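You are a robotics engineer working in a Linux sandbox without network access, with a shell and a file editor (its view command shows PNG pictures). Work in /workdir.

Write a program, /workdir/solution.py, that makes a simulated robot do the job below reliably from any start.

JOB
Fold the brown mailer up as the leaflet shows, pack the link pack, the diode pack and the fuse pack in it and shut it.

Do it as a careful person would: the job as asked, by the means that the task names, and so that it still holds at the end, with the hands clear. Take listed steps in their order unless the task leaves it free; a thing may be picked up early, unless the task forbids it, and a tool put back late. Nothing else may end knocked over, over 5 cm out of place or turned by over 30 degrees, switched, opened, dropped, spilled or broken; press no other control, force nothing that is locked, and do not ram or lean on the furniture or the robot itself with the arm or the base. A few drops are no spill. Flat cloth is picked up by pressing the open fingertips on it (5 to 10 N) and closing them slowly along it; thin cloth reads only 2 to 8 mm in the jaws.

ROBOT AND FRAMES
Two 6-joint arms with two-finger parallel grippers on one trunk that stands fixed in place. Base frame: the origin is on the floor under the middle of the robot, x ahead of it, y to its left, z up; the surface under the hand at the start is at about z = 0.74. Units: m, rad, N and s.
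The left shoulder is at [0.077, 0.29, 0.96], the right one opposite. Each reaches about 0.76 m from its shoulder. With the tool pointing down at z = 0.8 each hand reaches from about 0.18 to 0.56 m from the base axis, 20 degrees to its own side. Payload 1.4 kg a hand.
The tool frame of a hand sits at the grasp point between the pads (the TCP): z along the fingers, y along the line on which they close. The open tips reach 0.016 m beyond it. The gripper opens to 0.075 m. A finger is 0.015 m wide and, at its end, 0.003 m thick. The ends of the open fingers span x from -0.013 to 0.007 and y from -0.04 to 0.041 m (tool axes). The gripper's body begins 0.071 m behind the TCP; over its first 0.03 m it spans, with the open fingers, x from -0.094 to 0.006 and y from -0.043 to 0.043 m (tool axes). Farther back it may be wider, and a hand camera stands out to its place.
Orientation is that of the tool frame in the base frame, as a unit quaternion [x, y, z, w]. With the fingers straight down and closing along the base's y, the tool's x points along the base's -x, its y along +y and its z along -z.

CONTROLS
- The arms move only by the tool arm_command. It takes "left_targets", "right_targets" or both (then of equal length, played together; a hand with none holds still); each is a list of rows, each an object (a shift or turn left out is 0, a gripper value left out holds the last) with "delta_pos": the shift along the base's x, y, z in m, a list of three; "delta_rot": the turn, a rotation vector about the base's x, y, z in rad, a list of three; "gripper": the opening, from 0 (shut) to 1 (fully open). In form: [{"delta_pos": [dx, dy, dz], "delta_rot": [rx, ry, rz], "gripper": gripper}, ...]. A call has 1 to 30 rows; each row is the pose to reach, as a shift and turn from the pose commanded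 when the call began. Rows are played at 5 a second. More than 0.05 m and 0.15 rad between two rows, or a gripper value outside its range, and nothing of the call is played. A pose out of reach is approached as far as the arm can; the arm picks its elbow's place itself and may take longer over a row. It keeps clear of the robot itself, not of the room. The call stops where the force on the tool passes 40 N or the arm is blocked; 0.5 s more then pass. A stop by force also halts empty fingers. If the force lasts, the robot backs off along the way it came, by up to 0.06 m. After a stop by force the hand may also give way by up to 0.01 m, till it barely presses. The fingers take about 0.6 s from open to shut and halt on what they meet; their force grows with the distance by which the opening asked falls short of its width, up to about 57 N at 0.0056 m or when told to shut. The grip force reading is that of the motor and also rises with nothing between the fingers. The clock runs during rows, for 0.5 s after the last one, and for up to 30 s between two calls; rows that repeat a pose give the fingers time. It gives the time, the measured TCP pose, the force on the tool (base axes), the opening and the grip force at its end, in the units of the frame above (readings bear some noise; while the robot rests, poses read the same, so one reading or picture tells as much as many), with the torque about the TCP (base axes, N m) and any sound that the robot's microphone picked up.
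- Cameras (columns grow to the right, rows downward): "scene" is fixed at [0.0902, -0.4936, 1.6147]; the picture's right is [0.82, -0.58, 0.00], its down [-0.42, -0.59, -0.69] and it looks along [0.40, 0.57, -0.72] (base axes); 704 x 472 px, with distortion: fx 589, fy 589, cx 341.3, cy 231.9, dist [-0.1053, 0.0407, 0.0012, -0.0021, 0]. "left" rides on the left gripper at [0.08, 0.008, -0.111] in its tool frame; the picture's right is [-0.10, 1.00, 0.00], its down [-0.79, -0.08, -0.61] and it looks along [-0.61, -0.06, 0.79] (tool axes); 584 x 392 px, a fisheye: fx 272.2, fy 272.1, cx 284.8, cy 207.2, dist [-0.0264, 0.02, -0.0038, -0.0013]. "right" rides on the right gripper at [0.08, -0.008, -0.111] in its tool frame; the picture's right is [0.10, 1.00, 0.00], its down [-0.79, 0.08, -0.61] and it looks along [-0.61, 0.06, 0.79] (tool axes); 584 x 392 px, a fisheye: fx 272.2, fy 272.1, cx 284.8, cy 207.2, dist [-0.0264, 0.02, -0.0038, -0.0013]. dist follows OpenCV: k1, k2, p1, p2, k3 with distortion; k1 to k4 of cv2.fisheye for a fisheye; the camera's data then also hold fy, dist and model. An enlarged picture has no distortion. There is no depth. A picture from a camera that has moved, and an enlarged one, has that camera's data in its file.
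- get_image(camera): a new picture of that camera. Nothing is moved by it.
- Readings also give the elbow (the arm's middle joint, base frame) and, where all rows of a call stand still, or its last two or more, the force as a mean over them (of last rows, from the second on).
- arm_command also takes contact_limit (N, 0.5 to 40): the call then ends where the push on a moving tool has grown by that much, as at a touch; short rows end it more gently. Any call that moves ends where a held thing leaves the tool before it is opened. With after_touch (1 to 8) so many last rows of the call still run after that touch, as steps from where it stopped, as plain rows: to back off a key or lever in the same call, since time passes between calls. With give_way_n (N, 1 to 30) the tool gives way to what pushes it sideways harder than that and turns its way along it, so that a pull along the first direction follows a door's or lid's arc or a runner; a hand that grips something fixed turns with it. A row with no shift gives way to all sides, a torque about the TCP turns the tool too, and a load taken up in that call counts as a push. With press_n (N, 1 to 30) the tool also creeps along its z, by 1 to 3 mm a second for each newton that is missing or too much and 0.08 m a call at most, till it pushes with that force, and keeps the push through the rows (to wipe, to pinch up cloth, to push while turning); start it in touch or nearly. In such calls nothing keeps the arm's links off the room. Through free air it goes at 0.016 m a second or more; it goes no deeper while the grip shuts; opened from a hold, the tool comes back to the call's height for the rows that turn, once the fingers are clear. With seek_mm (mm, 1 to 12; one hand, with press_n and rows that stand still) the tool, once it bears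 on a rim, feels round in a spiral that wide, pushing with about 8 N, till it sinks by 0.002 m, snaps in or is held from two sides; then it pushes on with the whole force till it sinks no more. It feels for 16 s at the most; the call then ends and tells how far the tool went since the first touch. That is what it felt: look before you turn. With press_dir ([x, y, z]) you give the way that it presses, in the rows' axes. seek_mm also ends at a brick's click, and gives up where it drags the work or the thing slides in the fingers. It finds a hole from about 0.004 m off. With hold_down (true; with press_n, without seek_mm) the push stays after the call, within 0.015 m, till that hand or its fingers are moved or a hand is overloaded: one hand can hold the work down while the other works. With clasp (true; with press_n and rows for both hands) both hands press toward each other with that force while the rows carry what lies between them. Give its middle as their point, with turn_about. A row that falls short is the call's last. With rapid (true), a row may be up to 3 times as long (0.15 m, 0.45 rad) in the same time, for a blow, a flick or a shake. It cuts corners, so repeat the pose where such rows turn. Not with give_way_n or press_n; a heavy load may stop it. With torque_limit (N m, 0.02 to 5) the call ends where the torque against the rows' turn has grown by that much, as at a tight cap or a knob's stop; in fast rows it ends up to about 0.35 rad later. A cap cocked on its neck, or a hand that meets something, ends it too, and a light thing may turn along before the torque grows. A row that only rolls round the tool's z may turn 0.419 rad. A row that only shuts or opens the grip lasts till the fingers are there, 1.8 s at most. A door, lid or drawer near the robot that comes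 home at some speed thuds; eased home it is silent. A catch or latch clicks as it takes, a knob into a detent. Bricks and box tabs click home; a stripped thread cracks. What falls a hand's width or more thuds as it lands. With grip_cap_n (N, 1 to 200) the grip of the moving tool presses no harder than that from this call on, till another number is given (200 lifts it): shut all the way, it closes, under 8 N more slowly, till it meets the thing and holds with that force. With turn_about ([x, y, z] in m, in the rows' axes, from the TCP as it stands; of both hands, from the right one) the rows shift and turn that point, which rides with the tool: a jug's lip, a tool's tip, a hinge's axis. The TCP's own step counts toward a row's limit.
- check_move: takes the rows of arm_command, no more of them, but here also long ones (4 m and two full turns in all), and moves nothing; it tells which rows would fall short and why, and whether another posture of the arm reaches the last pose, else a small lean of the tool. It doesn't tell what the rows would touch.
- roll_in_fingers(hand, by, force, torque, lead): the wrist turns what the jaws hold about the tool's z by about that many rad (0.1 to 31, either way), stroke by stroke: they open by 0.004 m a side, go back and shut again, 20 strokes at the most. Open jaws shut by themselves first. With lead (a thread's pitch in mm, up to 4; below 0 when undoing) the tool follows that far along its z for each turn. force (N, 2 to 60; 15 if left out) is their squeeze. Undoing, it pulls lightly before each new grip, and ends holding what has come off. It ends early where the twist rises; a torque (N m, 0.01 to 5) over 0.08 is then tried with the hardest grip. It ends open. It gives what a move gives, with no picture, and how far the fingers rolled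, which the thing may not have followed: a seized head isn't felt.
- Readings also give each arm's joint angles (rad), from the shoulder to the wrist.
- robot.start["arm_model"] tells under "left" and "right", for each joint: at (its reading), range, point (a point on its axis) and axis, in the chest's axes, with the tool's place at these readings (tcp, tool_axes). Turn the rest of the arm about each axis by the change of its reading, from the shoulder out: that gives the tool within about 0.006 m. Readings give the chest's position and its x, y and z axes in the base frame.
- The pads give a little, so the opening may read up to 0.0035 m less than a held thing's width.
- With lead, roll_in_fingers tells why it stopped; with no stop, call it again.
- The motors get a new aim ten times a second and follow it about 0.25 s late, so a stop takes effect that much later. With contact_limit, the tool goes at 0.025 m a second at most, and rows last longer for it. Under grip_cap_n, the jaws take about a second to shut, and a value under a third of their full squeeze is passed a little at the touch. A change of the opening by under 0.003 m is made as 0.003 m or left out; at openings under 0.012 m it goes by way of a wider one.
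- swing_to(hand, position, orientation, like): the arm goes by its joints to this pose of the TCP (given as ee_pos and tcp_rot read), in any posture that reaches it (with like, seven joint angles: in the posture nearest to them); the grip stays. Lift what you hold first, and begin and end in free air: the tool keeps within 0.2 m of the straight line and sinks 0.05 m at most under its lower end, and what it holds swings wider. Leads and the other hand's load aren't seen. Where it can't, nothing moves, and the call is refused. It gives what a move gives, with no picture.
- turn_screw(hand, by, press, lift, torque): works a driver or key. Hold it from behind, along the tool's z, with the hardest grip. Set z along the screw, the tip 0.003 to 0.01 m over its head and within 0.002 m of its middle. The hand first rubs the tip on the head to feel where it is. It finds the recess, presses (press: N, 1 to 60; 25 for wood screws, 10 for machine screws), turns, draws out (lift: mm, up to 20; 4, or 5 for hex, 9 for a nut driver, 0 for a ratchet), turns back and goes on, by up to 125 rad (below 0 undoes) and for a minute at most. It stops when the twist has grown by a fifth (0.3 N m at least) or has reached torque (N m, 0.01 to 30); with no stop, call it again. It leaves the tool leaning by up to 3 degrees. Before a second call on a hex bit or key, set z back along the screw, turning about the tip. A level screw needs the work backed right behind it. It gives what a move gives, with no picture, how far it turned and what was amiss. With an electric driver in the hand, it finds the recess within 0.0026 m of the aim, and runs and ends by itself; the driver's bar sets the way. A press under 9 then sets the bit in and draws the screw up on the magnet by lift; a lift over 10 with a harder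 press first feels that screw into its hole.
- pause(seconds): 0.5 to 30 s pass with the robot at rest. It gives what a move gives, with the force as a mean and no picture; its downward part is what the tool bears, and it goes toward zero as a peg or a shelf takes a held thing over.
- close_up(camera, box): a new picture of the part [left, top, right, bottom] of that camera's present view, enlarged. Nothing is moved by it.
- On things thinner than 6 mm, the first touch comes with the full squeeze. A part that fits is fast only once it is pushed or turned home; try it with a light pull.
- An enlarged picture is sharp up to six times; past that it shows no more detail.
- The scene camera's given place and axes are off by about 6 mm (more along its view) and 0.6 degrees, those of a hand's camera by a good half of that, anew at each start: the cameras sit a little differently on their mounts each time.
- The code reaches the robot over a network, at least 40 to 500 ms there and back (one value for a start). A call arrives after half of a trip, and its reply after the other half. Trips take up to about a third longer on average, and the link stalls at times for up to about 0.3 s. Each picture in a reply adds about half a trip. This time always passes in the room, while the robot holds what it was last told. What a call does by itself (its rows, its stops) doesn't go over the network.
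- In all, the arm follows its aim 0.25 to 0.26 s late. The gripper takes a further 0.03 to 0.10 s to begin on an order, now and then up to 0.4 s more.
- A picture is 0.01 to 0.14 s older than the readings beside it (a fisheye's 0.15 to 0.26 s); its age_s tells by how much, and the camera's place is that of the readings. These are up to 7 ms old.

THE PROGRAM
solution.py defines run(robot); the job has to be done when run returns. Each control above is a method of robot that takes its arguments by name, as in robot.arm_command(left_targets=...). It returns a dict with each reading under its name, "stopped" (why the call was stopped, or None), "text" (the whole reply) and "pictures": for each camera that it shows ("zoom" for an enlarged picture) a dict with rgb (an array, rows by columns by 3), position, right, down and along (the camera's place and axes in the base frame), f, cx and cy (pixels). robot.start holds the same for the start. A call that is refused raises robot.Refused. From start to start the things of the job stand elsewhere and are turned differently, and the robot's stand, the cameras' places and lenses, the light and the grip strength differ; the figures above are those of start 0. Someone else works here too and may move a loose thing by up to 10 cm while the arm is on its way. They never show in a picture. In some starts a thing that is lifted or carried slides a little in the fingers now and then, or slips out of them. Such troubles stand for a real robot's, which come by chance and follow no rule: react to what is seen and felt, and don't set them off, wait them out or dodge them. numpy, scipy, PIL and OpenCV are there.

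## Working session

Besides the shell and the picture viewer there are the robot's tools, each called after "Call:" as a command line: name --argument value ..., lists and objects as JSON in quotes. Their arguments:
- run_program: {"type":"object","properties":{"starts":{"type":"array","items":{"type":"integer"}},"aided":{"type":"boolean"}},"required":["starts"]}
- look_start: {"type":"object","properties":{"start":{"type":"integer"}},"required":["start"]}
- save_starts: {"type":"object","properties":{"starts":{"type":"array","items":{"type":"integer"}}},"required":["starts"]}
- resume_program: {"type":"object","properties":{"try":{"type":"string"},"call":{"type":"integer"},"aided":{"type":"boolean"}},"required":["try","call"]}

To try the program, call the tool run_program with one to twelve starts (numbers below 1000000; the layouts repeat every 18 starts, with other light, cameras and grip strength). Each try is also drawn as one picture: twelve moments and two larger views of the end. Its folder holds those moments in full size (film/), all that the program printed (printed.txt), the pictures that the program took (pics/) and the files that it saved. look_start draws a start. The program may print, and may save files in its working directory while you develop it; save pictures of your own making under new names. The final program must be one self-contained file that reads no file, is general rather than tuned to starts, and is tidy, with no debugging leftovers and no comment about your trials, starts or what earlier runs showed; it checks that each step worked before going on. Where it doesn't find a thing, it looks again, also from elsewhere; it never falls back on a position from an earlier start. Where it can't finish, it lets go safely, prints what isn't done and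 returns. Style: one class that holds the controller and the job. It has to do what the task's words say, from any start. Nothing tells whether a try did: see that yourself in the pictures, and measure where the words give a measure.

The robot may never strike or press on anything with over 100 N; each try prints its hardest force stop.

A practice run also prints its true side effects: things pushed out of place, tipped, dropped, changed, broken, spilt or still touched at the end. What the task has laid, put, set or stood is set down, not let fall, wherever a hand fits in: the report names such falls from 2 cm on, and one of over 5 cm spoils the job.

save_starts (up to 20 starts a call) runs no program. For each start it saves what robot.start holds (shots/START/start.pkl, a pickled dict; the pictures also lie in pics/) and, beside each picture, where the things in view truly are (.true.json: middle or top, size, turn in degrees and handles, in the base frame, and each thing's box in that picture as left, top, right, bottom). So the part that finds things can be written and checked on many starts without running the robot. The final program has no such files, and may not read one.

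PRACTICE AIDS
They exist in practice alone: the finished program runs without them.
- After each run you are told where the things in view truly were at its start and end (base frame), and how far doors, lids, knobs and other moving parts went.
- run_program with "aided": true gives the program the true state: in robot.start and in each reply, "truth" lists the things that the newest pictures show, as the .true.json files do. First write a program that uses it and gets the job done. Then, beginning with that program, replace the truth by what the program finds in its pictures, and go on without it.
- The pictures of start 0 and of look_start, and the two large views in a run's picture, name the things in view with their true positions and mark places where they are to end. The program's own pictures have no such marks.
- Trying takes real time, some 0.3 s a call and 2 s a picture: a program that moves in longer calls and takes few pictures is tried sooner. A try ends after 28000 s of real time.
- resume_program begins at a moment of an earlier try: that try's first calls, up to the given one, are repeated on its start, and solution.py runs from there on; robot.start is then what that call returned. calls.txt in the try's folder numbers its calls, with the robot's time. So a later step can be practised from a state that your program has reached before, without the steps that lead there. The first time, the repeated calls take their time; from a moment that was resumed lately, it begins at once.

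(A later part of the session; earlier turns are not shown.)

```bash
cd /workdir; cat src/g_fold.py
```

```text
    # ------------------------------------------------------------------ folding

    def grip(self, hand, T):
        """Shuts the jaws on a panel's faces."""
        self.move({hand: (T, 0)}, hold=3, grip_cap_n=200)
        if self.gap(hand) < GRIPPED:
            raise RuntimeError('the grip missed the card')

    def pin(self, hand, T, force, gap=0.):
        """Holds the floor down with the fingertips."""
        self.move({hand: [(shifted(T, z=.03), gap), shifted(T, z=.008), shifted(T, z=.004), (T, gap, -2 * Z),
                          (T, gap, -force * Z)]}, step=.02, grip_cap_n=20)

    def unpin(self, hand):
        T = self.here(hand)
        self.move({hand: [(T, None, SLACK), shifted(T, z=.088)]}, step=.03, angle=.13)

    def withdraw(self, hand):
        """Lets go and backs a hand out along its fingers and up."""
        T = self.here(hand)
        gap = min(JAWS, max(.025, self.gap(hand) + .012))
        self.move({hand: [(T, gap, SLACK)] * 4 + [backed(T, .03), shifted(backed(T, .04), z=.06)]}, step=.015, hold=2)

    def off_site(self, site):
        """How far the mailer's flap ends lie from where they would be at this site."""
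        ends = [[0, .2, 0], [0, -.2, 0]]
        return np.linalg.norm(apply(self.mailer(), ends) - apply(site, ends), axis=1).max()

    def bring(self, tolerance=.011):
        """Draws the blank to the work site with the fingertips of both hands."""
        for attempt in range(6):
            if self.off_site(self.site) < tolerance + .002 * attempt:
                return
            start, self.frame = self.mailer(), pose([0, 0, TABLE])
            x = .088 if min(start[0, 3], self.site[0, 3]) < .335 else 0
            points = {hand: [apply(invert(self.frame) @ T, [x, k * .135, CARD]) * [1, k, 1] for T in (start, self.site)]
                      for hand, k in SIGN.items()}
            keys = {hand: upright(first, 0, 5) for hand, (first, _) in points.items()}
            self.travel({hand: (shifted(T, z=.07), 0) for hand, T in keys.items()}, hold=2)
            if not self.locate([self.view(hand) for hand in HANDS], {}):
                self.look(*HANDS)
            elif self.off_site(start) < .008:
                self.frame = pose([0, 0, TABLE])
                self.drag(keys, {hand: last - first for hand, (first, last) in points.items()}, 9, 2.5)
                self.state[PLACE] = place_of(self.site)
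                self.look(*HANDS)
        if self.off_site(self.site) > tolerance + .011:
            raise RuntimeError('the blank would not slide into reach')

    def pinch_up(self, hand, toe, outward, width, turned, roll):
        """Sets one fingertip down behind a crease, takes the panel's edge with the other and rolls the panel up."""
        toe, side = np.array(toe), -np.sign(upright(toe, *turned)[:3, 1] @ outward)
        edge = toe @ outward + width

        def rolled(angle, gap=JAWS):
            R = turn(np.cross(outward, Z), angle)
            return pose(toe - R @ toe, R) @ upright(toe, *turned, finger_tip(side, gap + .002))

        self.travel({hand: (shifted(rolled(4), z=.04), JAWS)})
        self.move({hand: shifted(rolled(4), z=.008)})
        self.move({hand: [(rolled(4), JAWS, -2 * Z)] * 2 + [(rolled(4), JAWS, -14 * Z)]}, step=.004)
        toe[:2] = self.tip(hand, finger_tip(side, JAWS + .002))[:2]
        width = edge - toe @ outward
        gap = min(JAWS, width + .009)
        self.move({hand: [(rolled(4, gap), gap), rolled(1, gap), rolled(-2.5, gap)]}, hold=1, grip_cap_n=20)
        short = to_vector(self.here(hand)[:3, :3] @ self.aimed(hand)[:3, :3].T) @ np.cross(outward, Z) / DEG
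        flat = -2.5 - np.clip(short, 0, 3)
        self.move({hand: [(rolled(flat, gap), gap, -18 * Z), (rolled(flat, width), 0)]}, hold=2, grip_cap_n=10)
        # The outer finger slides up to the edge as its load goes over to the other one.
        self.move({hand: [rolled(angle, width) for angle in np.linspace(flat, 5, 19)]})
        self.move({hand: [rolled(angle, self.gap(hand)) for angle in np.linspace(12, roll, 4)]}, hold=3, grip_cap_n=15)
        self.move({hand: [(rolled(roll), JAWS, -10 * Z)] * 3 + [(rolled(30), JAWS, SLACK), shifted(rolled(24), z=.006),
                                                               shifted(rolled(24), z=.045)]}, step=.02)

    def lift_flap(self, hand):
        self.bring(.03)
        self.pinch_up(hand, [-.008, .171, CARD], Y, .0665, (0, 10, 0), 48 - max(0, self.bend(f'{hand} inner') - 3))
        self.look(hand, expected={f'{hand} inner': 20})

    def lift_front(self):
        self.bring(.03)
        self.pinch_up(RIGHT, [-.052, .06, CARD], -X, .069, (-90, 0, -20), 44)
        self.look(RIGHT, expected={'front': 17})

    def raise_front(self):
        """Bends the front wall far over, so that it springs back to upright."""
        self.bring(.03)
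        lean = np.interp(self.mailer()[0, 3], [.34, .37], [2, 20])
        start = shifted(front_push(17, lean)[0], -.013)
        holder = upright([.04, .045, CARD], -90, 0, -36)
        self.travel({RIGHT: (shifted(start, z=.06), JAWS), LEFT: (shifted(holder, z=.06), .0225)})
        self.pin(LEFT, holder, 22, .0225)
        self.move({RIGHT: creeping(start)}, step=.02)
        self.move({RIGHT: [front_push(angle, lean) for angle in (17, 30, 45, 60, 75, 90, 105, 120)]}, step=.007)
        for last, angle in ((120, 137), (137, 151), (151, 151)):
            force = turn(Y, angle - last) @ self.needed_force(RIGHT) + turn(Y, angle) @ Z * .08 * (angle - last)
            force *= min(1, 13 / np.linalg.norm(force))
            self.move({RIGHT: (front_push(angle)[0], .045, force)}, step=.006, hold=1)
        self.wait(10)
        easing = [(*front_push(angle)[:2], share * front_push(angle)[2])
                  for angle, share in ((135, .6), (120, .4), (100, .1), (75, 0))]
        self.move({RIGHT: easing + [shifted(backed(easing[-1][0], .04), z=.01)]}, step=.015)
        self.unpin(LEFT)
        self.look(*HANDS, expected={'front': 88, 'left front ear': -14, 'right front ear': -14})

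    def fork_wing(self):
        """Lifts the blank by its front wall, so that the right hand gets round the wing and grips it."""
        self.bring(.03)
        fork = wing_fork()
        self.travel({RIGHT: (shifted(fork, 0, .06, .06), .06), LEFT: (shifted(front_grip(), z=.05), .045)})
        self.move({LEFT: front_grip()}, step=.025)
        self.grip(LEFT, front_grip())
        self.move({LEFT: [front_grip(5), front_grip(17)],
                   RIGHT: [shifted(fork, 0, .06, .03), shifted(fork, 0, .055, .005)]}, step=.015, hold=1)
        self.move({RIGHT: fork}, step=.015)
        raised = [wing_grip(12, 27, .178, .11, 86), wing_grip(27, 22, .178, .11, 100)]
        self.move({LEFT: [front_grip(8.5), front_grip()], RIGHT: raised}, step=.015, hold=1)
        self.grip(RIGHT, raised[-1])
        self.move({LEFT: [(front_grip(), .0225)] * 3 + [shifted(front_grip(), z=.045)]}, step=.025)
        self.assume({'back': 22, 'lid': 4, 'right wing': 22})

    def raise_back(self):
        """Stands the back wall and the lid up by the right wing, while the left hand pins the floor."""
        if self.bend('back') < 28:
            self.fork_wing()
        else:
            self.shift_tray(.03, self.site[0, 3])
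            self.grip_from_side(RIGHT, wing_grip(self.bend('back'), self.bend('right wing'), .178, .11, 100))
        pin, angles = upright([-.008, 0, CARD], -90, 10, -16), self.state[BENDS].copy()
        self.move({LEFT: (shifted(pin, z=.085), 0)}, step=.025)
        self.pin(LEFT, pin, 16)
        # From so near, few edges show, and the hands hide many of those.
        self.locate([self.view(LEFT)], {}, .45)
        self.state[BENDS] = angles
        tip = self.tip(RIGHT)
        at = (.0565 + np.hypot(tip[0] - .0565, tip[2]), .092 + (tip[1] - .092) / np.cos(self.bend('right wing') * DEG), 100)
        self.move({RIGHT: [(wing_grip(back, wing, *at), 0, turn(Y, -back) @ [-.5, 0, .7 + .024 * back])
                           for back, wing in ((40, 20), (60, 15), (82, 7)) if back > self.bend('back')]}, hold=1)
        lag = np.clip(self.aimed(RIGHT)[0, 3] - self.here(RIGHT)[0, 3] - .003, -.01, 0)
        self.move({RIGHT: (shifted(wing_grip(83, 7, *at), lag), 0, [-3, 0, -14])})
        self.assume({'back': 80})
        self.unpin(LEFT)
        self.travel({LEFT: upright([-.04, .2, .12], -60, 10, -25)})
        self.take_hold(RIGHT, 'wing', wing_grip(86, 5, *at), [-3, 0, -16], lag)
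        self.look(LEFT, expected={'back': 85, 'lid': 2, 'right wing': 5})
        if self.bend('back') < 65:
            self.holder = self.held = None
            raise RuntimeError('the back wall did not come up')

    def steady(self):
        """Has the holding hand press the mailer on the table, where the mailer now is."""
        self.move({self.holder: (shifted(self.hold, self.hold_lead), 0, self.hold_push)}, hold=1)
        if not self.is_held():
            raise RuntimeError('the hold on the mailer was lost')

    def is_held(self):
        return self.gap(self.holder) > GRIPPED and np.linalg.norm(self.tip(self.holder) - apply(self.hold, TIP)) < .028

    def straighten(self):
        """Moves the holding hand so that the back wall, as last seen, comes upright."""
        astray = (apply(self.aimed(self.holder), TIP) - apply(self.hold, TIP))[0] - self.hold_lead
        error = self.bend('back') - 87.5 + 500 * astray
        self.lean_back(np.clip(self.hold_lead + .0008 * error * (abs(error) > 1.5), -.016, .006))

    def lean_back(self, lead):
        """Leans the back wall out by the holding hand, as long as no side wall keeps it upright."""
        if not self.is_braced():
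            self.hold_lead = lead
        self.steady()

    def is_braced(self):
        return max(self.bend(f'{hand} top') for hand in HANDS) >= 60

    def shift_tray(self, tolerance, x=TRAY_X):
        """Carries the mailer, by its front wall and with the holding hand, to where its sides can be reached."""
        self.site = on_table(x, self.site[1, 3], 0)
        holder, hand = self.holder, OTHER[self.holder or LEFT]
        for attempt in range(3):
            if self.off_site(self.site) < tolerance + .008 * attempt:
                return
            T, way = self.grip_front(hand), invert(self.mailer()) @ shifted(self.site, .003)
            keys = {hand: [(T, 0, [3 if holder else 0, 0, -1]), sided(hand, way) @ T]}
            if holder:
                held = shifted(self.hold, self.hold_lead)
                keys[holder] = [(held, 0, [-3, 0, -4]), sided(holder, way) @ held]
            self.move(keys, step=.008, hold=1)
            self.state[PLACE] = place_of(self.site)
            self.frame = self.mailer()
            if holder:
                self.steady()
            self.release(hand, 'front')
            self.look(hand)

    def fold_back_ear(self, hand):
        def key(angle, effort=1.):
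            T, axes = back_ear_push(angle)
            return T, 0, effort * axes[:, 2] * (.4 + .016 * angle)

        self.hold_lid(OTHER[hand])
        start, most = key(-24)[0], 144 + 10 * (self.attempt > 0)
        self.travel({hand: (shifted(start, -.01, .045, .05), 0)})
        self.move({hand: [shifted(start, 0, .03, .02), start]}, step=.025)
        self.move({hand: [key(angle) for angle in np.linspace(-10, most, 10)]}, step=.01, angle=.12, hold=15)
        self.move({hand: [key(120, .4), key(95, 0), key(70, 0), shifted(key(70)[0], 0, .05, .06)]}, step=.02, angle=.14)
        self.look(hand, expected={f'{hand} back ear': 84})

    def fold_front_ear(self, hand):
        self.hold_lid(OTHER[hand])
        T = front_ear_grip(32)[0]
        start = shifted(T, *apply(front_ear_grip(-8)[0], TIP) - apply(T, TIP) + .004 * X)
        self.travel({hand: (shifted(start, z=.06), .055)})
        self.move({hand: start}, step=.02)
        self.move({hand: [(start, .015), (start, .015), (blend(start, T, .5), 0)]})
        self.grip(hand, T)
        self.move({hand: [front_ear_grip(angle) for angle in np.linspace(40, 150, 7)]}, angle=.13, hold=20)
        if self.gap(hand) < GRIPPED:
            raise RuntimeError('the ear slipped out of the grip')
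        self.assume({f'{hand} front ear': 85})
        end = front_ear_grip(88, 0)
        self.move({hand: [front_ear_grip(120, .4), end] + [(end[0], .019)] * 2 + [shifted(end[0], z=.045)]},
                  step=.02, angle=.14)
        self.look(hand)

    def take_hold(self, hand, part, T, push, lead=0.):
        """Presses the mailer down with a hand that has gripped this part of it, and has the other hand let go."""
        other, other_part, keys = self.holder, self.held, {hand: (shifted(T, lead), 0, push)}
        if other:
            keys[other] = (self.here(other), 0, SLACK)
        self.move(keys, hold=int(not other))
        self.holder, self.held, self.hold, self.hold_push, self.hold_lead = hand, part, T, np.array(push), lead
        if other:
            self.release(other, other_part)
            self.look(other)

    def release(self, hand, part):
        """Opens a holding hand and takes it off the lid or the front wall."""
        T = self.here(hand)
        self.move({hand: [(T, 0, SLACK)] + [(T, .035)] * 3 + [shifted(T, 0, .055 * (part != 'front'), .08)]}, step=.025)

    def let_go(self):
        hand, part = self.holder, self.held
        if hand:
            self.holder = self.held = None
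            self.release(hand, part)
            self.look(hand)

    def lid_grip(self, x, y, heading):
        """Grip on the lid as it now stands, over the wing."""
        return face_grip(panel('lid', back=self.bend('back'), lid=self.bend('lid')), x, y, -heading)

    def grip_from_side(self, hand, T):
        self.travel({hand: [(shifted(T, -.04, .06, .09), .055), shifted(T, 0, .055, .08)]})
        self.move({hand: [backed(T, .02), T]}, step=.025)
        self.grip(hand, T)

    def hold_lid(self, hand):
        """Has a hand hold the mailer down by its lid, at a place where the other hand reaches its side."""
        if (self.holder, self.held) == (hand, 'lid'):
            return self.shift_tray(.03)
        if not self.holder and not self.is_braced():
            self.raise_back()
        if self.holder == hand:
            self.hold_lid(OTHER[hand])
        self.grip_from_side(hand, self.lid_grip(.162, .083, 122))
        self.take_hold(hand, 'lid', wing_grip(88, 0, .162, .083, 122), [-3, 0, -18], -.001)
        self.shift_tray(.016)

    def roll_side(self, hand):
        """Raises a side wall, from wherever it stands, rolls its flap over the ears and locks it."""
        self.hold_lid(OTHER[hand])
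        outer, flap = self.bend(f'{hand} outer'), self.bend(f'{hand} top') + self.bend(f'{hand} inner')
        if self.attempt and outer < 8 and flap < 45:
            # A back ear that is not quite in lies on the wall and keeps it down.
            self.fold_back_ear(hand)
        if (self.attempt or hand == RIGHT) and outer < 38:
            self.bend_wing_back(hand)
        if outer < 38 and flap < 42:
< truncated lines 278-304 >
...ut of the way.
        self.lean_back(lead + .002)
        self.travel({hand: (shifted(start, 0, -.005 * (heading < 30), .05), 0)})
        self.move({hand: creeping(shifted(start, y=np.clip(self.lag(hand)[1], -.002, .006)))}, step=.02)
        keys = [(flap_edge_push(*at), 0, [0, -1.4, .7])
                for at in ahead([(0, 22, 23, .016), (8, 38, 25, .018), (22, 58, 28, .02)])]
        keys += [flap_face_push(*at) for at in ahead([(40, 82, .044, 32, 0, 1.1), (58, 106, .042, 34, .02, 1.2)])]
        self.move({hand: keys}, step=.01)
        if self.lag(hand)[1] < -.009:
            raise RuntimeError('the side flap caught on something')
        self.move({hand: [flap_face_push(76, 130, .042, 30, .06, 1.2), flap_face_push(88, 152, .043, 26, JAWS, 1.3)]},
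                  step=.01)
        self.lean_back(lead)
        self.move({hand: flap_pinch(175, .036, 26)}, step=.006, hold=2, grip_cap_n=12)
        if self.lag(hand)[1] < -.018:
            raise RuntimeError('the finger ran off the side flap')
        self.move({hand: flap_pinch(192, .036, 24)}, step=.004)

    def push_corner(self, hand, outer):
        """Bends a side wall up by its upper edge, so that it stays at half height."""
        start = shifted(corner_push(outer)[0], y=.016)
        self.travel({hand: (shifted(start, 0, .032, .085), 0)})
        self.move({hand: [shifted(start, 0, .028, .022), *creeping(start)]}, step=.02)
        self.sweep(hand, corner_push, lambda angle: 1.5 + .02 * angle, (outer, outer + 22, 68, 92), 3)
        self.ease_off(hand, corner_push, ((70, 1), (45, 0)), (0, .06, .04))
        self.look(hand, expected={f'{hand} outer': 48})
        if self.bend(f'{hand} outer') < 35:
            raise RuntimeError('the side wall did not come up')

    def push_outer_wall(self, hand):
        """Stands up a side wall from half height with the outer finger, while the inner one bends its flap over."""
        def key(y, z, gap, force):
            return astride([.021, y, z], 44, -30, finger_tip(-1, gap)), gap, -force * Y

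        self.travel({hand: key(.18, .14, JAWS, 0)})
        self.move({hand: [key(.175, .094, JAWS, 0), key(.14, .09, JAWS, 1), key(.115, .082, JAWS, 1)]}, step=.012)
        for at in ((.1, .08, JAWS, 1), (.092, .078, .06, 2), (.082, .076, .05, 4), (.072, .074, .044, 5)):
            self.move({hand: key(*at)}, step=.006, hold=3, grip_cap_n=12)

    def lock_side(self, hand):
        """Pinches the inner wall against the outer one and presses them down till the tabs click."""
        self.clicked = False
        self.move({hand: [flap_pinch(208, .036, 22), flap_pinch(220, .037, 19), flap_pinch(232, .038, 15)]}, step=.004)
        T, _, force = flap_pinch(255, .041, 4)
        self.move({hand: (T, .0165, force)}, step=.006)
        self.move({hand: palm_press(.026, 0, 0)}, hold=4)
        if not .006 < self.gap(hand) < .024:
            raise RuntimeError('the inner wall did not come down inside the ears')
        self.move({hand: palm_press(.011, 0, 14)}, step=.006, hold=6, grip_cap_n=8)
        for gap in (.01, .0094, .0107):
            self.press_wall(hand, gap)
        self.move({hand: palm_press(.008, .018, 20)}, hold=4, grip_cap_n=20)
        T = palm_press(.012, 0, 0)[0]
        self.move({hand: [(T, .026, SLACK), shifted(T, z=.02), shifted(T, z=.085)]}, step=.025, hold=1)
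        locked = dict.fromkeys(sprung_side(hand), 90)
        self.assume({f'{hand} front ear': 88, f'{hand} back ear': 88, **sprung_side(hand)})
        self.look(hand, expected=locked)
        # Only the outer wall shows in outline. It stays upright once the tabs hold, and they click only once.
        holds = self.bend(f'{hand} outer') > 78 and (self.clicked or self.attempt > 0)
        self.assume(locked if holds else {f'{hand} top': 40, f'{hand} inner': 72})

    def press_wall(self, hand, gap):
        """Presses a side wall's top ever harder with the gripper's body, while the jaws only guide it, till it clicks."""
        if not self.clicked:
            self.move({hand: [palm_press(.016, .015, 0)] * 3 + [palm_press(.016, gap, 0)]}, hold=3, grip_cap_n=12)
        for force in (8, 14, 18, 22, 25):
            if not self.clicked:
                self.move({hand: palm_press(.011, gap, force)}, step=.006, hold=3, grip_cap_n=12)

    def sweep(self, hand, push_at, force_at, stages, seconds, holder_push=None):
        """Pushes a flap through its arc in stages, correcting for how far the fingertips trail at each."""
        lead = np.zeros(3)
        for first, last in zip(stages, stages[1:]):
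            for angles in (np.linspace(first, last, int((last - first) / 14) + 2)[1:], [last], [last]):
                keys = {hand: [(shifted(T, *axes @ lead), 0, axes[:, 2] * force_at(angle))
                               for angle, (T, axes) in zip(angles, map(push_at, angles))]}
                if holder_push:
                    keys[self.holder] = [(self.hold, 0, self.hold_push + holder_push(angle)) for angle in angles]
                self.move(keys, step=.011, angle=.12, hold=int(5 * seconds) * (last == stages[-1]))
                T, axes = push_at(last)
                error = axes.T @ (apply(T, TIP) - self.tip(hand))
                if error[2] > .025 or np.linalg.norm(error[:2]) > .03:
                    raise RuntimeError('the flap would not give way')
                lead = np.clip(lead + .8 * error, -.016, .016)
                if error[2] < .008:
                    break

    def ease_off(self, hand, push_at, forces, away):
        """Lets a flap spring back against the fingertips and takes them away."""
        keys = [(push_at(angle)[0], 0, push_at(angle)[1][:, 2] * force) for angle, force in forces]
        self.move({hand: keys + [shifted(keys[-1][0], *away)]}, step=.02, angle=.14)

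    def hold_lid_high(self, hand):
        """Has a hand hold the lid from the side, which leaves the tuck flap and the other wing free."""
        if (self.holder, self.held) == (hand, 'top'):
            return
        if not self.holder:
            self.shift_tray(.04)
        steep, T = (self.lid_grip(.172, .072, heading) for heading in (130, 112))
        self.travel({hand: [(shifted(steep, -.08, .1, .04), .045), shifted(steep, 0, .094, .04)]})
        self.move({hand: [backed(T, .02), T]}, step=.025)
        self.grip(hand, T)
        self.take_hold(hand, 'top', wing_grip(88, 0, .172, .072, 112), [0, 0, -12])

    def grip_front(self, hand):
        front = 89 if self.is_braced() else self.bend('front')
        T = panel('front', front=front) @ invert(panel('front', front=90)) @ FRONT_HOLD
        self.travel({hand: (shifted(T, z=.06), .034)})
        self.move({hand: T}, step=.02)
        self.grip(hand, T)
        return T

    def hold_front(self, hand):
        if not self.holder:
            self.shift_tray(.04)
        if (self.holder, self.held) != (hand, 'front'):
            self.take_hold(hand, 'front', self.grip_front(hand), [0, 0, -13])

    def fold_tuck(self, hand):
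        self.hold_lid_high(OTHER[hand])
        start = shifted(tuck_push(0)[0], .022)
        self.travel({hand: [(shifted(start, -.05, .12), 0), shifted(start, 0, .09, .01)]})
        self.move({hand: start}, step=.025)
        self.sweep(hand, tuck_push, lambda angle: np.interp(angle, [0, 15, 45], [1, 4, 5.6]),
                   (0, 30, 42, 60, 80, 105, 127), 6,
                   lambda angle: np.interp(angle, [0, 20, 60, 120], [0, 2, 2.5, 0]) * X)
        self.ease_off(hand, tuck_push, ((105, 1.5), (80, 0), (55, 0)), (-.01, .115, 0))
        if self.attempt:
            # The flap's edge doesn't show against every background; a second full push counts unless it is seen up.
            self.assume({'lid': 0, 'tuck': 78})
        self.look(hand, expected={'tuck': 78})

    def fold_wing(self, hand, lid_is_free):
        """Folds a wing in and, since it shows only from the far side, frees the other hand to look at it."""
        def push_at(angle):
            return wing_push(angle, lid_is_free)

        wing, start = f'{hand} wing', shifted(push_at(0)[0], .018)
        (self.hold_front if lid_is_free else self.hold_lid_high)(OTHER[hand])
        # A free lid gives way, so its wing takes a second push.
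        for _ in range(1 + lid_is_free):
            self.travel({hand: (shifted(start, 0, .04, .03), 0)})
            self.move({hand: start}, step=.025)
            self.sweep(hand, push_at, lambda angle: .5 + .017 * angle, (0, 70, 120, 140, 158), 3.5)
            self.ease_off(hand, push_at, ((130, .8), (100, 0), (70, 0)), (-.03, .05, .02))
            self.assume({wing: 88})
            self.look(hand)
        if lid_is_free:
            self.let_go()
        else:
            self.hold_front(hand)
        if not self.attempt:
            self.assume({wing: 0})
        self.look(OTHER[hand], expected={wing: 88})

    def shut(self, hand):
        """Pinches the tuck flap to the lid, leads it in behind the front wall and presses the lid down."""
        def stage(keys, gain=.8, **options):
            self.move({hand: [(shifted(T, *lead), gap, push) for T, gap, push in keys]}, **options)
            if self.lag(hand)[2] < -.021:
                self.rise_from_lid(hand, JAWS)
                raise RuntimeError('the lid caught on the tray')
            lead[:] = np.clip(lead + gain * (apply(keys[-1][0], TIP) - self.tip(hand)), -.015, .015)

        def pinch(angle, *rest):
            return tuck_pinch(max(angle, lid), *rest)

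        if self.attempt and self.bend('lid') < 30:
            # This far open, only a wing can have stopped the lid.
            for side in HANDS:
                self.fold_wing(side, True)
        self.let_go()
        lead, lid = np.zeros(3), self.bend('lid') * (self.bend('lid') > 15)
        start, gap, _ = pinch(0, 66, .042, 0, .06) if lid < 66 else lid_press(lid - 8, 4, 0, .026, .06)
        self.travel({hand: [(shifted(start, -.05, .04, .03), gap), shifted(start, z=.015)]})
        if lid < 66:
            stage([pinch(0, 80, .042, 0, .058), pinch(3, 97, .04, 1, .054), pinch(6, 110, .038, 1.5, .046)],
                  step=.007, grip_cap_n=14)
            stage([pinch(9, 118, .037, 1.5), pinch(13, 122, .036, 2)], step=.006, hold=1)
            stage([pinch(24, 122, .036, 2), pinch(36, 122, .036, 2)], step=.009)
            stage([pinch(46, 122, .036, 1.5), pinch(56, 121, .036, 1.5)], step=.009)
            stage([pinch(68, 118, .036, 1.5)], gain=.5, step=.008)
            stage([lid_press(69, 26, 2, .032, .046), lid_press(71, 15, 2.5, .028, .055),
                   lid_press(75, 4, 3, .026, .06)], gain=0, step=.006)
        stage([lid_press(83, -4, 4, .025, .06), lid_press(92, -8, 6, .024, .06), lid_press(92, -8, 10, .024, .06)],
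              step=.008, hold=2)
        self.wait(12)
        self.rise_from_lid(hand, .06)
        self.assume({'tuck': 88, 'left wing': 90, 'right wing': 90})
        self.look(*HANDS, expected={'lid': 90})

    def rise_from_lid(self, hand, gap):
        """Takes a hand off the lid, high enough to clear it if it springs open."""
        T = self.here(hand)
        above = shifted(T, z=.23 - self.tip(hand)[2])
        self.move({hand: [(T, gap, SLACK)] * 4 + [above, shifted(above, -.03, .09)]}, step=.025, angle=.13)

    # ------------------------------------------------------------------ the job

    def recover(self, expected):
        """After a mishap: renews the hold on the mailer, takes the free hands away and looks."""
        self.carrying, self.frame = False, self.mailer()
        if self.holder and not (self.is_held() and self.agreement >= RECOGNISED):
            self.holder = self.held = None
        if self.holder:
            self.steady()
        elif not self.is_braced() and self.bend('back') > 20:
            expected = {'back': self.bend('back') / 2, **expected}
            self.assume({'back': 0})
        free = [hand for hand in HANDS if hand != self.holder]
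        for hand in free:
            self.withdraw(hand)
        self.look(*free, expected=expected)

    def persist(self, goal, step, *arguments):
        """Repeats a step till it runs through or, if its goal names a crease and an angle, till that bend is seen."""
        def unbent():
            return {crease: angle for crease, angle in goal.items() if self.bend(crease) < angle}

        for self.attempt in range(4):
            try:
                step(*arguments)
                if not unbent():
                    return
                trouble = f'the {next(iter(goal))} did not stay folded'
            except RuntimeError as error:
                trouble = str(error)
                self.recover(after_mishap(unbent()))
                if goal and not unbent():
                    return
            print(f'Setback: {trouble}')
        raise RuntimeError(trouble)

    def steps(self):
        """Each step's name, its goal (see persist) and its method with any arguments."""
        return [('find the blank', {}, self.survey),
                ('make room', {}, self.clear_site),
                ('bring the blank', {}, self.bring),
                *((f'lift the {hand} flap', {f'{hand} inner': 12}, self.lift_flap, hand) for hand in HANDS),
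                ('lift the front wall', {'front': 12}, self.lift_front),
                ('raise the front wall', {'front': 75}, self.raise_front),
                ('raise the back wall', {'back': 65}, self.raise_back),
                *((f'fold the {hand} {ear}', {f'{hand} {ear}': 60}, step, hand) for hand in (RIGHT, LEFT)
                  for ear, step in (('back ear', self.fold_back_ear), ('front ear', self.fold_front_ear))),
                *((f'roll in the {hand} side', {f'{hand} top': 60}, self.roll_side, hand) for hand in HANDS),
                *((f'pack the {name}', {}, self.pack, name) for name in PACKS),
                ('fold the tuck flap', {'tuck': 55}, self.fold_tuck, RIGHT),
                *((f'fold the {hand} wing', {f'{hand} wing': 35}, self.fold_wing, hand, hand == LEFT)
                  for hand in (RIGHT, LEFT)),
                ('shut the lid', {'lid': 82}, self.shut, LEFT)]

    def stand_down(self):
        """Lets go of whatever the hands hold and takes them out of the way."""
        self.carrying, self.frame = False, self.mailer()
        for hand in sorted(HANDS, key=lambda hand: hand == self.holder):
            try:
                self.withdraw(hand)
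                self.rest(hand)
            except (RuntimeError, self.robot.Refused) as error:
                print(f'The {hand} hand is not clear: {error}')

    def run(self):
        steps = self.steps()
        for done, (_, *step) in enumerate(steps):
            try:
                self.persist(*step)
            except (RuntimeError, self.robot.Refused) as error:
                print(f'Stopped: {error}. Not done: ' + ', '.join(name for name, *_ in steps[done:]))
                self.stand_down()
                return


def run(robot):
    Job(robot).run()
```

```bash
cd /workdir; sed -n 275,308p src/g_fold.py; cat src/c_poses.py
```

```text
        if (self.attempt or hand == RIGHT) and outer < 38:
            self.bend_wing_back(hand)
        if outer < 38 and flap < 42:
            self.push_flap(hand, outer, outer + flap)
        else:
            # A flap that has been bent far is too limp to carry the wall up.
            if outer < 38:
                self.push_corner(hand, outer)
            self.push_outer_wall(hand)
        self.lock_side(hand)

    def bend_wing_back(self, hand):
        """Bends a wing, such as the one by which the lid was raised, out of the side flap's way."""
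        self.grip_from_side(hand, wing_grip(89, 3, .176, .126, 122))
        self.move({hand: (wing_grip(90, -13, .176, .126, 122), 0, X)}, hold=5)
        self.release(hand, 'wing')
        self.look(hand, expected={f'{hand} wing': -5})

    def push_flap(self, hand, outer, heading):
        """Raises a side wall by its flap, first by the flap's edge and then on its face."""
        def ahead(path):
            return [(max(outer, at[0]), *at[1:]) for at in path if at[1] > heading - 4]

        if heading < 60:
            start = flap_edge_push(outer, heading, np.interp(heading, [22, 58], [22, 28]), .016)
        else:
            start = flap_face_push(outer, heading, .044, 32, 0, 0)[0]
        clearance = .0125 + .0025 * self.attempt + .0001 * heading * (heading > 30)
        start, lead = shifted(start, y=clearance), self.hold_lead
        # Leaning the lid back takes its wing further out of the way.
        self.lean_back(lead + .002)
        self.travel({hand: (shifted(start, 0, -.005 * (heading < 30), .05), 0)})
        self.move({hand: creeping(shifted(start, y=np.clip(self.lag(hand)[1], -.002, .006)))}, step=.02)
        keys = [(flap_edge_push(*at), 0, [0, -1.4, .7])
# Fingertip place, yaw and leans of the hands for the first pictures, about the work site.
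SURVEY = [(-.085, .16, .16, 5, 30, -5), (-.005, .175, .09, 60, 40, 10), (.035, .175, .07, 90, -15, 10),
          (-.035, .075, .1, 20, -25, -30), (.045, .165, .09, -100, -10, -40), (.035, .135, .08, -100, 35, -25),
          (-.045, .15, .13, -20, 15, -10)]
LOOKOUTS = [upright([-.05, .21, .14], -20, 25, -10), upright([-.07, .19, .17], -40, 20, -20),
            upright([-.01, .25, .15], 0, 15, -20)]
OVER_TRAY = upright([-.035, .03, .13], -80, 3, -10)
SEARCH = [upright([0, .24, .15], 10, 5, 0), LOOKOUTS[0], OVER_TRAY, upright([.13, .22, .13], 0, 30, 0),
          upright([-.08, .2, .13], -30, -15, -10)]
FRONT_HOLD = upright([-.0565, .062, .044], -90, 0, -36)
SLACK = np.zeros(6)
GRIPPED = .0007
RECOGNISED = .6

# Where the fingers come down to the table: at the side flaps' ends, and to fork up the right wing.
FLAP_ROOM = rectangle(-.04, .04, -.268, .268)
FORK_ROOM = rectangle(.14, .26, -.245, 0)
ELBOW_ROOM = rectangle(-.08, .16, 0, .37)
BEHIND_LID = rectangle(.2, .45, -.17, .17)
TRAY_X = .4
SLOTS = {'link pack': -.051, 'diode pack': .001, 'fuse pack': .054}


def creeping(T):
    """The last few millimetres down to a pose, in rows short enough for a gentle touch."""
    return [shifted(T, z=z) for z in (.012, .007, .003, 0)]


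def front_push(angle, first_lean=20.):
    """Key that pushes the front wall, which stands at this angle: first by its edge, then on its face."""
    F, lean = panel('front', front=angle), np.interp(angle, [17, 50, 65, 110], [first_lean, 20, 20, 0])
    gap = np.interp(angle, [17, 45], [JAWS, .045])
    at, bite = finger_tip(-1, gap), np.interp(angle, [17, 30], [.012, .016])
    if angle < 90 - lean:
        T = backed(upright(apply(F, [-.1215, .062, 0]), -90, lean, -32, at), -bite)
    else:
        T = upright(apply(F, [-.1065, .055, 0]), -90, lean, -32, at)
    return T, gap, F[:3, 2] * (1.4 + .021 * angle) + X * np.interp(angle, [45, 60], [3.5 - .1 * lean, 0])


def front_grip(tilt=0.):
    """Grip on the upright front wall, lifted so that the blank slopes by this angle."""
    return pose([-.0565, 0, .345 * np.sin(tilt * DEG)], turn(Y, .7 * tilt)) @ upright([0, .06, .046], -90, 0, -30)


def wing_grip(back, wing, x, y, heading):
    return face_grip(panel('wing', back=back, wing=wing), x, y, -heading)


def wing_fork():
    """The open fingers round the edge of a wing that the lifted blank holds off the table."""
    T = face_grip(panel('wing', back=8, lid=-13, wing=32), .178, .112, -80)
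    x, y, _ = apply(T, TIP)
    return shifted(T, .176 - x, .114 - y, .006 - apply(T, finger_points(.06))[:, 2].min())


def back_ear_push(angle):
    """Pose that touches the back ear at this angle, and the ear's axes."""
    F = panel('back ear', back=87, back_ear=angle)
    turned = (np.interp(angle, [0, 45, 100, 140], values)
              for values in ((20, 32, 42, 45), (2, 21, 32, 39), (-43, -42, -40, -38)))
    return against(upright(apply(F, [.0705, .138, 0]), *turned), F, 'left back ear'), F[:3, :3]


def front_ear_grip(angle, effort=1.):
    F = panel('front ear', front=86, front_ear=angle)
    return face_grip(F, -.096, .131, 14), 0, effort * F[:3, 2] * (.4 + .007 * angle)


def side_flap(outer, heading):
    """Frame of the inner wall, for the outer wall's angle and the inner wall's own heading; x and lean of the hand."""
    F = panel('inner', outer=outer, top=.2 * (heading - outer - 20), inner=.8 * (heading - outer) + 4)
    return F, np.interp(heading, [30, 150], [.004, .021]), np.interp(heading, [30, 80, 180], [12, 30, 44])


def flap_edge_push(outer, heading, lean_in, depth):
    F, x, lean = side_flap(outer, heading)
    return astride(apply(F, [x, .2375, 0]), lean, -lean_in, [-.004, -.003 - .154 * depth, .016 - depth])


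def flap_face_push(outer, heading, out, lean_in, gap, force):
    F, x, lean = side_flap(outer, heading)
    T = astride(apply(F, [x, .175 + out, 0]), lean, -lean_in, finger_tip(-1, gap))
    return against(T, F, 'left inner', gap, (-1,)), gap, force * F[:3, 2] - .5 * Y


def corner_push(outer):
    """Pose with the fingertips under the outer wall's upper edge, and the wall's axes."""
    F = panel('outer', outer=outer)
    lean_x, lean_in = np.interp(outer, [15, 80], [12, 36]), np.interp(outer, [15, 60, 95], [39, 38, 25])
    T = against(astride(apply(F, [.008, .158, 0]), lean_x, -lean_in), F, 'left outer')
    return shifted(T, z=max(0, .005 - apply(T, TIP)[2])), F[:3, :3]


def flap_pinch(heading, out, lean_in):
    """Key with one finger on the upright outer wall and the other on the inner wall, which it rolls in."""
    top = np.interp(heading, [180, 232, 255, 270], [12, 14, 44, 60])
    F = panel('inner', outer=90, top=top, inner=heading - 90 - top)
    point = apply(F, [.021, .175 + out, 0])
    gap = (.1047 - point[1]) / np.cos(lean_in * DEG)
    force = F[:3, 2] * np.clip((heading - 110) / 40, 0, 2.5) - 3.5 * min(1, (heading - 170) / 50) * Y
    return astride(point, 44, -lean_in, finger_tip(-1, gap)), gap, force


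def sprung_side(hand):
    """Angles to which a rolled side wall springs back if it has not locked."""
    return {f'{hand} outer': 50, f'{hand} top': 40, f'{hand} inner': 72}


def after_mishap(goal):
    """The most that a step with this goal, which broke off, can be taken to have done to its creases."""
    for hand in HANDS:
        if f'{hand} top' in goal:
            return sprung_side(hand)
    return {crease: 25 if crease.endswith(('ear', 'wing', 'tuck')) else angle + 15 for crease, angle in goal.items()}


def palm_press(height, gap, force):
    """Key astride the side wall, whose top the gripper's body presses down."""
    T = astride([.021, .1, height], 44, 0)
    return T, gap, np.r_[-force * Z, np.cross(T[:3, :3] @ [.005, 0, -.087], -force * Z)]


def tuck_push(angle):
    F = panel('tuck', back=88, tuck=angle)
    out, *turned = (np.interp(angle, [0, 45, 90, 130], values) for values in
                    ((.044, .048, .046, .044), (60, 50, 40, 30), (-8, 5, 20, 32), (-52, -45, -35, -28)))
    return against(upright(apply(F, [.2305 + out, .03, 0]), *turned), F, 'tuck'), F[:3, :3]


def wing_push(angle, lid_is_free):
    """Pose that touches the wing at this angle, and the wing's axes; a lid that isn't held gives way to the push."""
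    give, out, *turned = (np.interp(angle, [0, 45, 90, 125, 160], values) for values in
                          ((0, 8, 5.5, 0, -1), (.038, .038, .04, .043, .045),
                           (70, 45, 40, 35, 32), (-7, 10, 22, 40, 54), (-38, -48, -50, -48, -46)))
    F = panel('wing', back=88, lid=lid_is_free * give, wing=angle)
    return against(upright(apply(F, [.174, .092 + out, 0]), *turned), F, 'left wing'), F[:3, :3]


def tuck_pinch(lid, tuck, out, force, gap=None):
    """Key with the front fingertip on the tuck flap and, unless the gap is given, the back one on the lid."""
    point, F = apply(panel('tuck', back=88, lid=lid, tuck=tuck), [.2305 + out, .02, 0]), panel('lid', back=88, lid=lid)
    lean_x, lean_in = (np.interp(lid, [0, 13, 24, 36, 46, 56, 68], values)
                       for values in ((-5, -5, -3, 5, 15, 24, 32), (40, 36, 30, 24, 20, 18, 18)))
    closing = upright(point, -90, lean_x, -lean_in)[:3, 1]
    side = np.sign(closing[0])
    gap = gap or np.clip((F[:3, 3] - point) @ F[:3, 2] / (side * closing @ F[:3, 2]), .014, JAWS)
    return upright(point, -90, lean_x, -lean_in, finger_tip(-side, gap)), gap, -force * Z


def lid_press(lid, lean_x, force, back, gap):
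    """Key with the back fingertip on the lid, this far behind its front edge."""
    point = apply(panel('lid', back=88, lid=lid), [.2305 - back, .02, 0])
    side = np.sign(upright(point, -90, lean_x, -18)[0, 1])
    return upright(point, -90, lean_x, -18, finger_tip(side, gap + CARD)), gap, -force * Z
```

```bash
cd /workdir; cat src/d_control.py src/e_seeing.py
```

```text
class Job:
    """The controller of both arms and the job's steps. A step that fails raises RuntimeError."""

    def __init__(self, robot):
        self.robot, self.reading = robot, robot.start
        self.state = np.zeros(UNKNOWNS)
        self.frame = self.site = on_table(.375, .045, 0)
        self.packs, self.obstacles, self.walls = {}, None, None
        self.holder, self.held, self.hold, self.hold_push, self.hold_lead = None, None, None, None, 0.
        self.mount = {hand: invert(self.read_pose(hand)) @ read_camera(robot.start['pictures'][hand]) for hand in HANDS}
        self.greys = {hand: [] for hand in HANDS}
        self.carrying, self.clicked, self.attempt, self.agreement = False, False, 0, 1.
        self.heading = {hand: np.zeros(6) for hand in HANDS}
        self.forget_aims()

    # ------------------------------------------------------------------ controller

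    def forget_aims(self):
        """Takes the arms to be aimed at where they are, as after a stop."""
        self.command = {hand: self.read_pose(hand) for hand in HANDS}
        self.servo_aim = {hand: self.read_joints(hand) for hand in HANDS}
        self.aim = {hand: self.true_joints(hand) for hand in HANDS}
        self.wrench = {hand: np.zeros(6) for hand in HANDS}

    def read_pose(self, hand):
        return pose(self.reading[f'{hand}_ee_pos'], Rotation.from_quat(self.reading[f'{hand}_tcp_rot']).as_matrix())

    def read_joints(self, hand):
        return np.delete(self.reading[f'{hand}_joint angles'], 2)

    def gap(self, hand):
        return self.reading[f'{hand}_grip_width']

    def offsets(self, hand):
        return self.state[ARM[hand]][:6]

    def true_joints(self, hand, joints=None):
        """The joint readings, corrected for their offsets, sag and backlash."""
        joints = self.read_joints(hand) if joints is None else joints
        slack = BACKLASH * np.tanh((self.servo_aim[hand] - joints) / .004)
        return joints + self.offsets(hand) + sag(*forward(hand, joints)) - slack

    def for_arm(self, hand, T):
        """A base-frame pose as this arm, which stands a little off, has to be told it."""
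        return invert(stand_of(hand, self.state[ARM[hand]])) @ T

    def local(self, hand, joints):
        """The tool pose at these joint angles, in the present frame as that hand sees it."""
        return sided(hand, invert(self.for_arm(hand, self.frame)) @ forward(hand, joints)[0])

    def aimed(self, hand):
        return self.local(hand, self.aim[hand])

    def here(self, hand):
        return self.local(hand, self.true_joints(hand))

    def tip(self, hand, at=TIP):
        return apply(self.here(hand), at)

    def lag(self, hand):
        """From the fingertips to where they are aimed."""
        return apply(self.aimed(hand), TIP) - self.tip(hand)

    def own_axes(self, hand):
        """Turns a vector from the hand's view of the present frame into the base frame."""
        return self.frame[:3, :3] * [1, SIGN[hand], 1]

    def needed_force(self, hand):
        """The push that would bring the fingertips to where they are aimed."""
        T, points, axes = forward(hand, self.aim[hand])
        levers = np.cross(axes, apply(T, TIP) - points) @ self.own_axes(hand)
        compliance = levers.T @ (levers / SERVO[:, None])
        return self.wrench[hand][:3] @ self.own_axes(hand) + np.linalg.solve(compliance, self.lag(hand))

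    def servo_pose(self, hand, joints, wrench):
        """The pose to command so that the soft arm comes to these joint angles while it pushes with this wrench."""
        T, points, axes = forward(hand, joints)
        self.heading[hand] = np.clip(self.heading[hand] + (joints - self.aim[hand]) / .002, -1, 1)
        torque = np.cross(axes, apply(T, TIP) - points) @ wrench[:3] + axes @ wrench[3:]
        lead = (FRICTION + BACKLASH) * self.heading[hand] - BIAS + torque / SERVO - sag(T, points, axes)
        self.aim[hand], self.wrench[hand] = joints, wrench
        self.servo_aim[hand] = np.clip(joints - self.offsets(hand) + lead, LOWEST + .01, HIGHEST - .01)
        return forward(hand, self.servo_aim[hand])[0]

    def waypoint(self, hand, key):
        """Base-frame pose, joint angles, jaw opening and wrench of a key; see move."""
        T, gap, push = (*key, None, None)[:3] if isinstance(key, tuple) else (key, None, None)
        wanted = self.for_arm(hand, self.frame @ sided(hand, T))
        joints = nearest_joints(hand, wanted)
        T = forward(hand, joints)[0]
        if steps_between(T, wanted, .006, .25) > 1:
            raise RuntimeError(f'the {hand} hand cannot reach that far')
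        if push is None:
            return T, joints, gap, None
        force, torque = np.r_[push, 0, 0, 0][:6].reshape(2, 3) @ self.own_axes(hand).T
        return T, joints, gap, np.r_[force, SIGN[hand] * torque]

    def move(self, keys, step=.012, angle=.08, hold=0, by_joints=False, **options):
        """Moves each hand in `keys` through its list of keys; both lists are played together.

        A key is a pose, or a tuple of pose, jaw opening and push (a force at the tips, perhaps with a torque); what
        is left out stays as it was. step and angle (rad) bound each row, and hold repeats the last row.
        """
        paths = {hand: [self.waypoint(hand, key) for key in (path if isinstance(path, list) else [path])]
                 for hand, path in keys.items()}
        rows, stations = [], list(zip(*paths.values()))
        for index, goals in enumerate(stations, 1):
            legs, count = {}, 1
            for hand, (T, joints, gap, wrench) in zip(paths, goals):
                here, before = forward(hand, self.aim[hand])[0], self.wrench[hand]
                change = np.zeros(6) if wrench is None else wrench - before
                count = max(count, steps_between(here, T, step, angle), np.linalg.norm(change[:3]) / 4)
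                legs[hand] = (here @ pose(TIP), T @ pose(TIP), self.aim[hand], joints, before, change, gap)
            shares = np.linspace(0, 1, int(np.ceil(count - 1e-6)) + 1)[1:]
            if index == len(stations) and step >= .02:
                shares = np.r_[shares[:-1], 1 - .25 * shares[0], 1]
            for share in shares:
                rows.append({})
                for hand, (A, B, first, last, before, change, gap) in legs.items():
                    joints, margin = inverse(hand, blend(A, B, share) @ pose(-TIP))
                    if by_joints or margin < .05:
                        joints = first + share * (last - first)
                    T = self.servo_pose(hand, joints, before + share * change)
                    rows[-1][hand] = (off_deck(T, max(gap or 0, self.gap(hand))), gap)
        self.play(rows + rows[-1:] * hold, options)

    def reachable(self, hand, T):
        """Whether a base-frame pose is in easy reach, with the wrist clear of walls, cards and the robot's deck."""
        joints, margin = inverse(hand, self.for_arm(hand, T))
        body = np.vstack([apply(T, [CAMERA, [-.06, 0, -.08]]), forward(hand, joints)[1][3:]])
        return (margin > .05 and .7 < joints[2] < 2.7 and not on_grid(self.walls, body).any()
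                and (np.maximum(body[:, 0] - .2, body[:, 2] - .905) > 0).all())

    def travel(self, keys, **options):
        """A quick move through free air."""
        self.move(keys, step=.04, angle=.13, by_joints=True, **options)

    def play(self, rows, options):
        """Sends rows of commanded poses and jaw openings, in as many calls as they need.

        Card that slides off a fingertip ends the call and slackens both arms. The aims are then taken up again.
        """
        interruptions = 0
        while rows:
            last, sent, done = dict(self.command), [], 0
            while done < len(rows) and len(sent) < 30:
                size = max(steps_between(last[hand], T, .049, .149) for hand, (T, _) in rows[done].items())
                share = 1 / max(1, np.ceil(size))
                last.update({hand: blend(last[hand], T, share) for hand, (T, _) in rows[done].items()})
                sent.append((done, {hand: self.row(hand, last[hand], gap) for hand, (_, gap) in rows[done].items()}))
                done += int(share == 1)
            targets = {f'{hand}_targets': [row[hand] for _, row in sent] for hand in rows[0]}
            self.reading = self.robot.arm_command(**targets, **options)
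            self.clicked |= 'click' in self.reading['text']
            stop = self.reading['stopped']
            if not stop:
                self.command, rows = last, rows[done:]
                continue
            interruptions += 1
            if 'left the tool' not in stop or self.carrying or interruptions > 4:
                self.forget_aims()
                raise RuntimeError(stop)
            self.command = {hand: self.read_pose(hand) for hand in HANDS}
            for hand in set(HANDS) - set(rows[0]):
                self.play([{hand: (last[hand], None)}], {})
            row = re.search(r'row (\d+)', stop)
            rows = rows[sent[min(int(row[1]), len(sent)) - 1 if row else -1][0]:]

    def row(self, hand, T, gap):
        start = self.command[hand]
        row = dict(delta_pos=(T[:3, 3] - start[:3, 3]).tolist(),
                   delta_rot=to_vector(T[:3, :3] @ start[:3, :3].T).tolist())
        return row if gap is None else dict(row, gripper=min(1., float(gap) / JAWS))

    def wait(self, seconds):
        self.reading = self.robot.pause(seconds=seconds)

    # ------------------------------------------------------------------ seeing

    def view(self, hand):
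        """A new picture of a hand's camera, with what is needed to place it."""
        picture = self.robot.get_image(camera=hand)['pictures'][hand]
        joints = inverse(hand, read_camera(picture) @ invert(self.mount[hand]))[0]
        return dict(prepare(picture, self.greys[hand]), hand=hand, mount=self.mount[hand],
                    joints=self.true_joints(hand, joints) - self.offsets(hand))

    def mailer(self):
        return on_table(*self.state[PLACE])

    def bend(self, crease):
        return self.state[BENDS][CREASES.index(crease)]

    def assume(self, angles):
        self.state[BENDS][[CREASES.index(crease) for crease in angles]] = list(angles.values())

    def survey(self):
        """Finds the flat blank, calibrates both arms on it from several sides, and maps the table."""
        spread = np.r_[.03, .03, 6, np.full(len(CREASES), .5), ARM_SPREAD, ARM_SPREAD]
        for _ in range(3):
            views = []
            for x, y, z, *turned in SURVEY:
                self.travel({hand: (upright([x, y, z], *turned), 0) for hand in HANDS}, hold=2)
                views += [self.view(hand) for hand in HANDS]
            start = np.zeros(UNKNOWNS)
            start[PLACE] = find_blank(views, start)
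            state, _, agree, in_sight = fit(views, start, spread, REACHES)
            if (agree.sum(1) >= .6 * in_sight.sum(1)).all():
                break
        else:
            raise RuntimeError('the flat blank was not found')
        self.state, self.frame = state, on_table(*state[PLACE])
        for hand in HANDS:
            self.aim[hand] = self.aim[hand] + self.offsets(hand)
        self.packs = {name: find_pack(views, state, name) for name in PACKS}
        obstacles = find_obstacles(views, state, [pack for pack in self.packs.values() if pack])
        self.obstacles = obstacles.astype(np.float32)
        self.walls = grown(cv2.erode(self.obstacles * (GRID[..., 0] > .25), np.ones((11, 11))), .06)

    def detour(self, hand, T):
        """For a pose behind the upright lid, the one by which the hand gets round the wing: a list of one or none."""
        x, y, _ = apply(sided(hand, invert(self.mailer()) @ self.frame) @ T, TIP)
        return [shifted(T, y=.23 - y)] if self.is_braced() and x > .1 and y < .22 else []

    def rest(self, *hands, at=LOOKOUTS[0]):
        """Brings hands to where they are out of the way and see the mailer."""
        self.frame = self.site
        for hand in hands:
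            for T in self.detour(hand, self.here(hand)):
                self.travel({hand: T})
        self.travel({hand: (at, 0, SLACK) for hand in hands}, hold=2)
        for hand in hands:
            for tolerance in (.007, .003):
                aimed, here = (forward(hand, joints)[0] for joints in (self.aim[hand], self.true_joints(hand)))
                if steps_between(shifted(aimed, z=.003), here, tolerance, .08) < 1:
                    break
                # In free air, such an error means that an earlier command fell short.
                self.command[hand] = moved_alike(self.command[hand], shifted(aimed, z=.003), here)
                self.travel({hand: [shifted(at, .02, .01, .04), at]}, hold=2)
        self.frame = self.mailer()

    def look(self, *hands, expected=()):
        """Finds the mailer with these hands' cameras, from one lookout after another."""
        views = []
        for lookout in LOOKOUTS:
            self.rest(*hands, at=lookout)
            views += [self.view(hand) for hand in hands]
            if self.locate(views[-2 * len(hands):], dict(expected)):
                break
        else:
            raise RuntimeError('the mailer was not recognised')
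        if self.holder and self.held != 'wing':
            self.straighten()

    def locate(self, views, expected, enough=RECOGNISED):
        """Finds the mailer and its creases' angles anew, if it can; expected gives those that a step has changed."""
        state, self.agreement = refit(views, self.state, expected)
        if self.agreement >= enough:
            self.state, self.frame = state, on_table(*state[PLACE])
        return self.agreement >= enough
```

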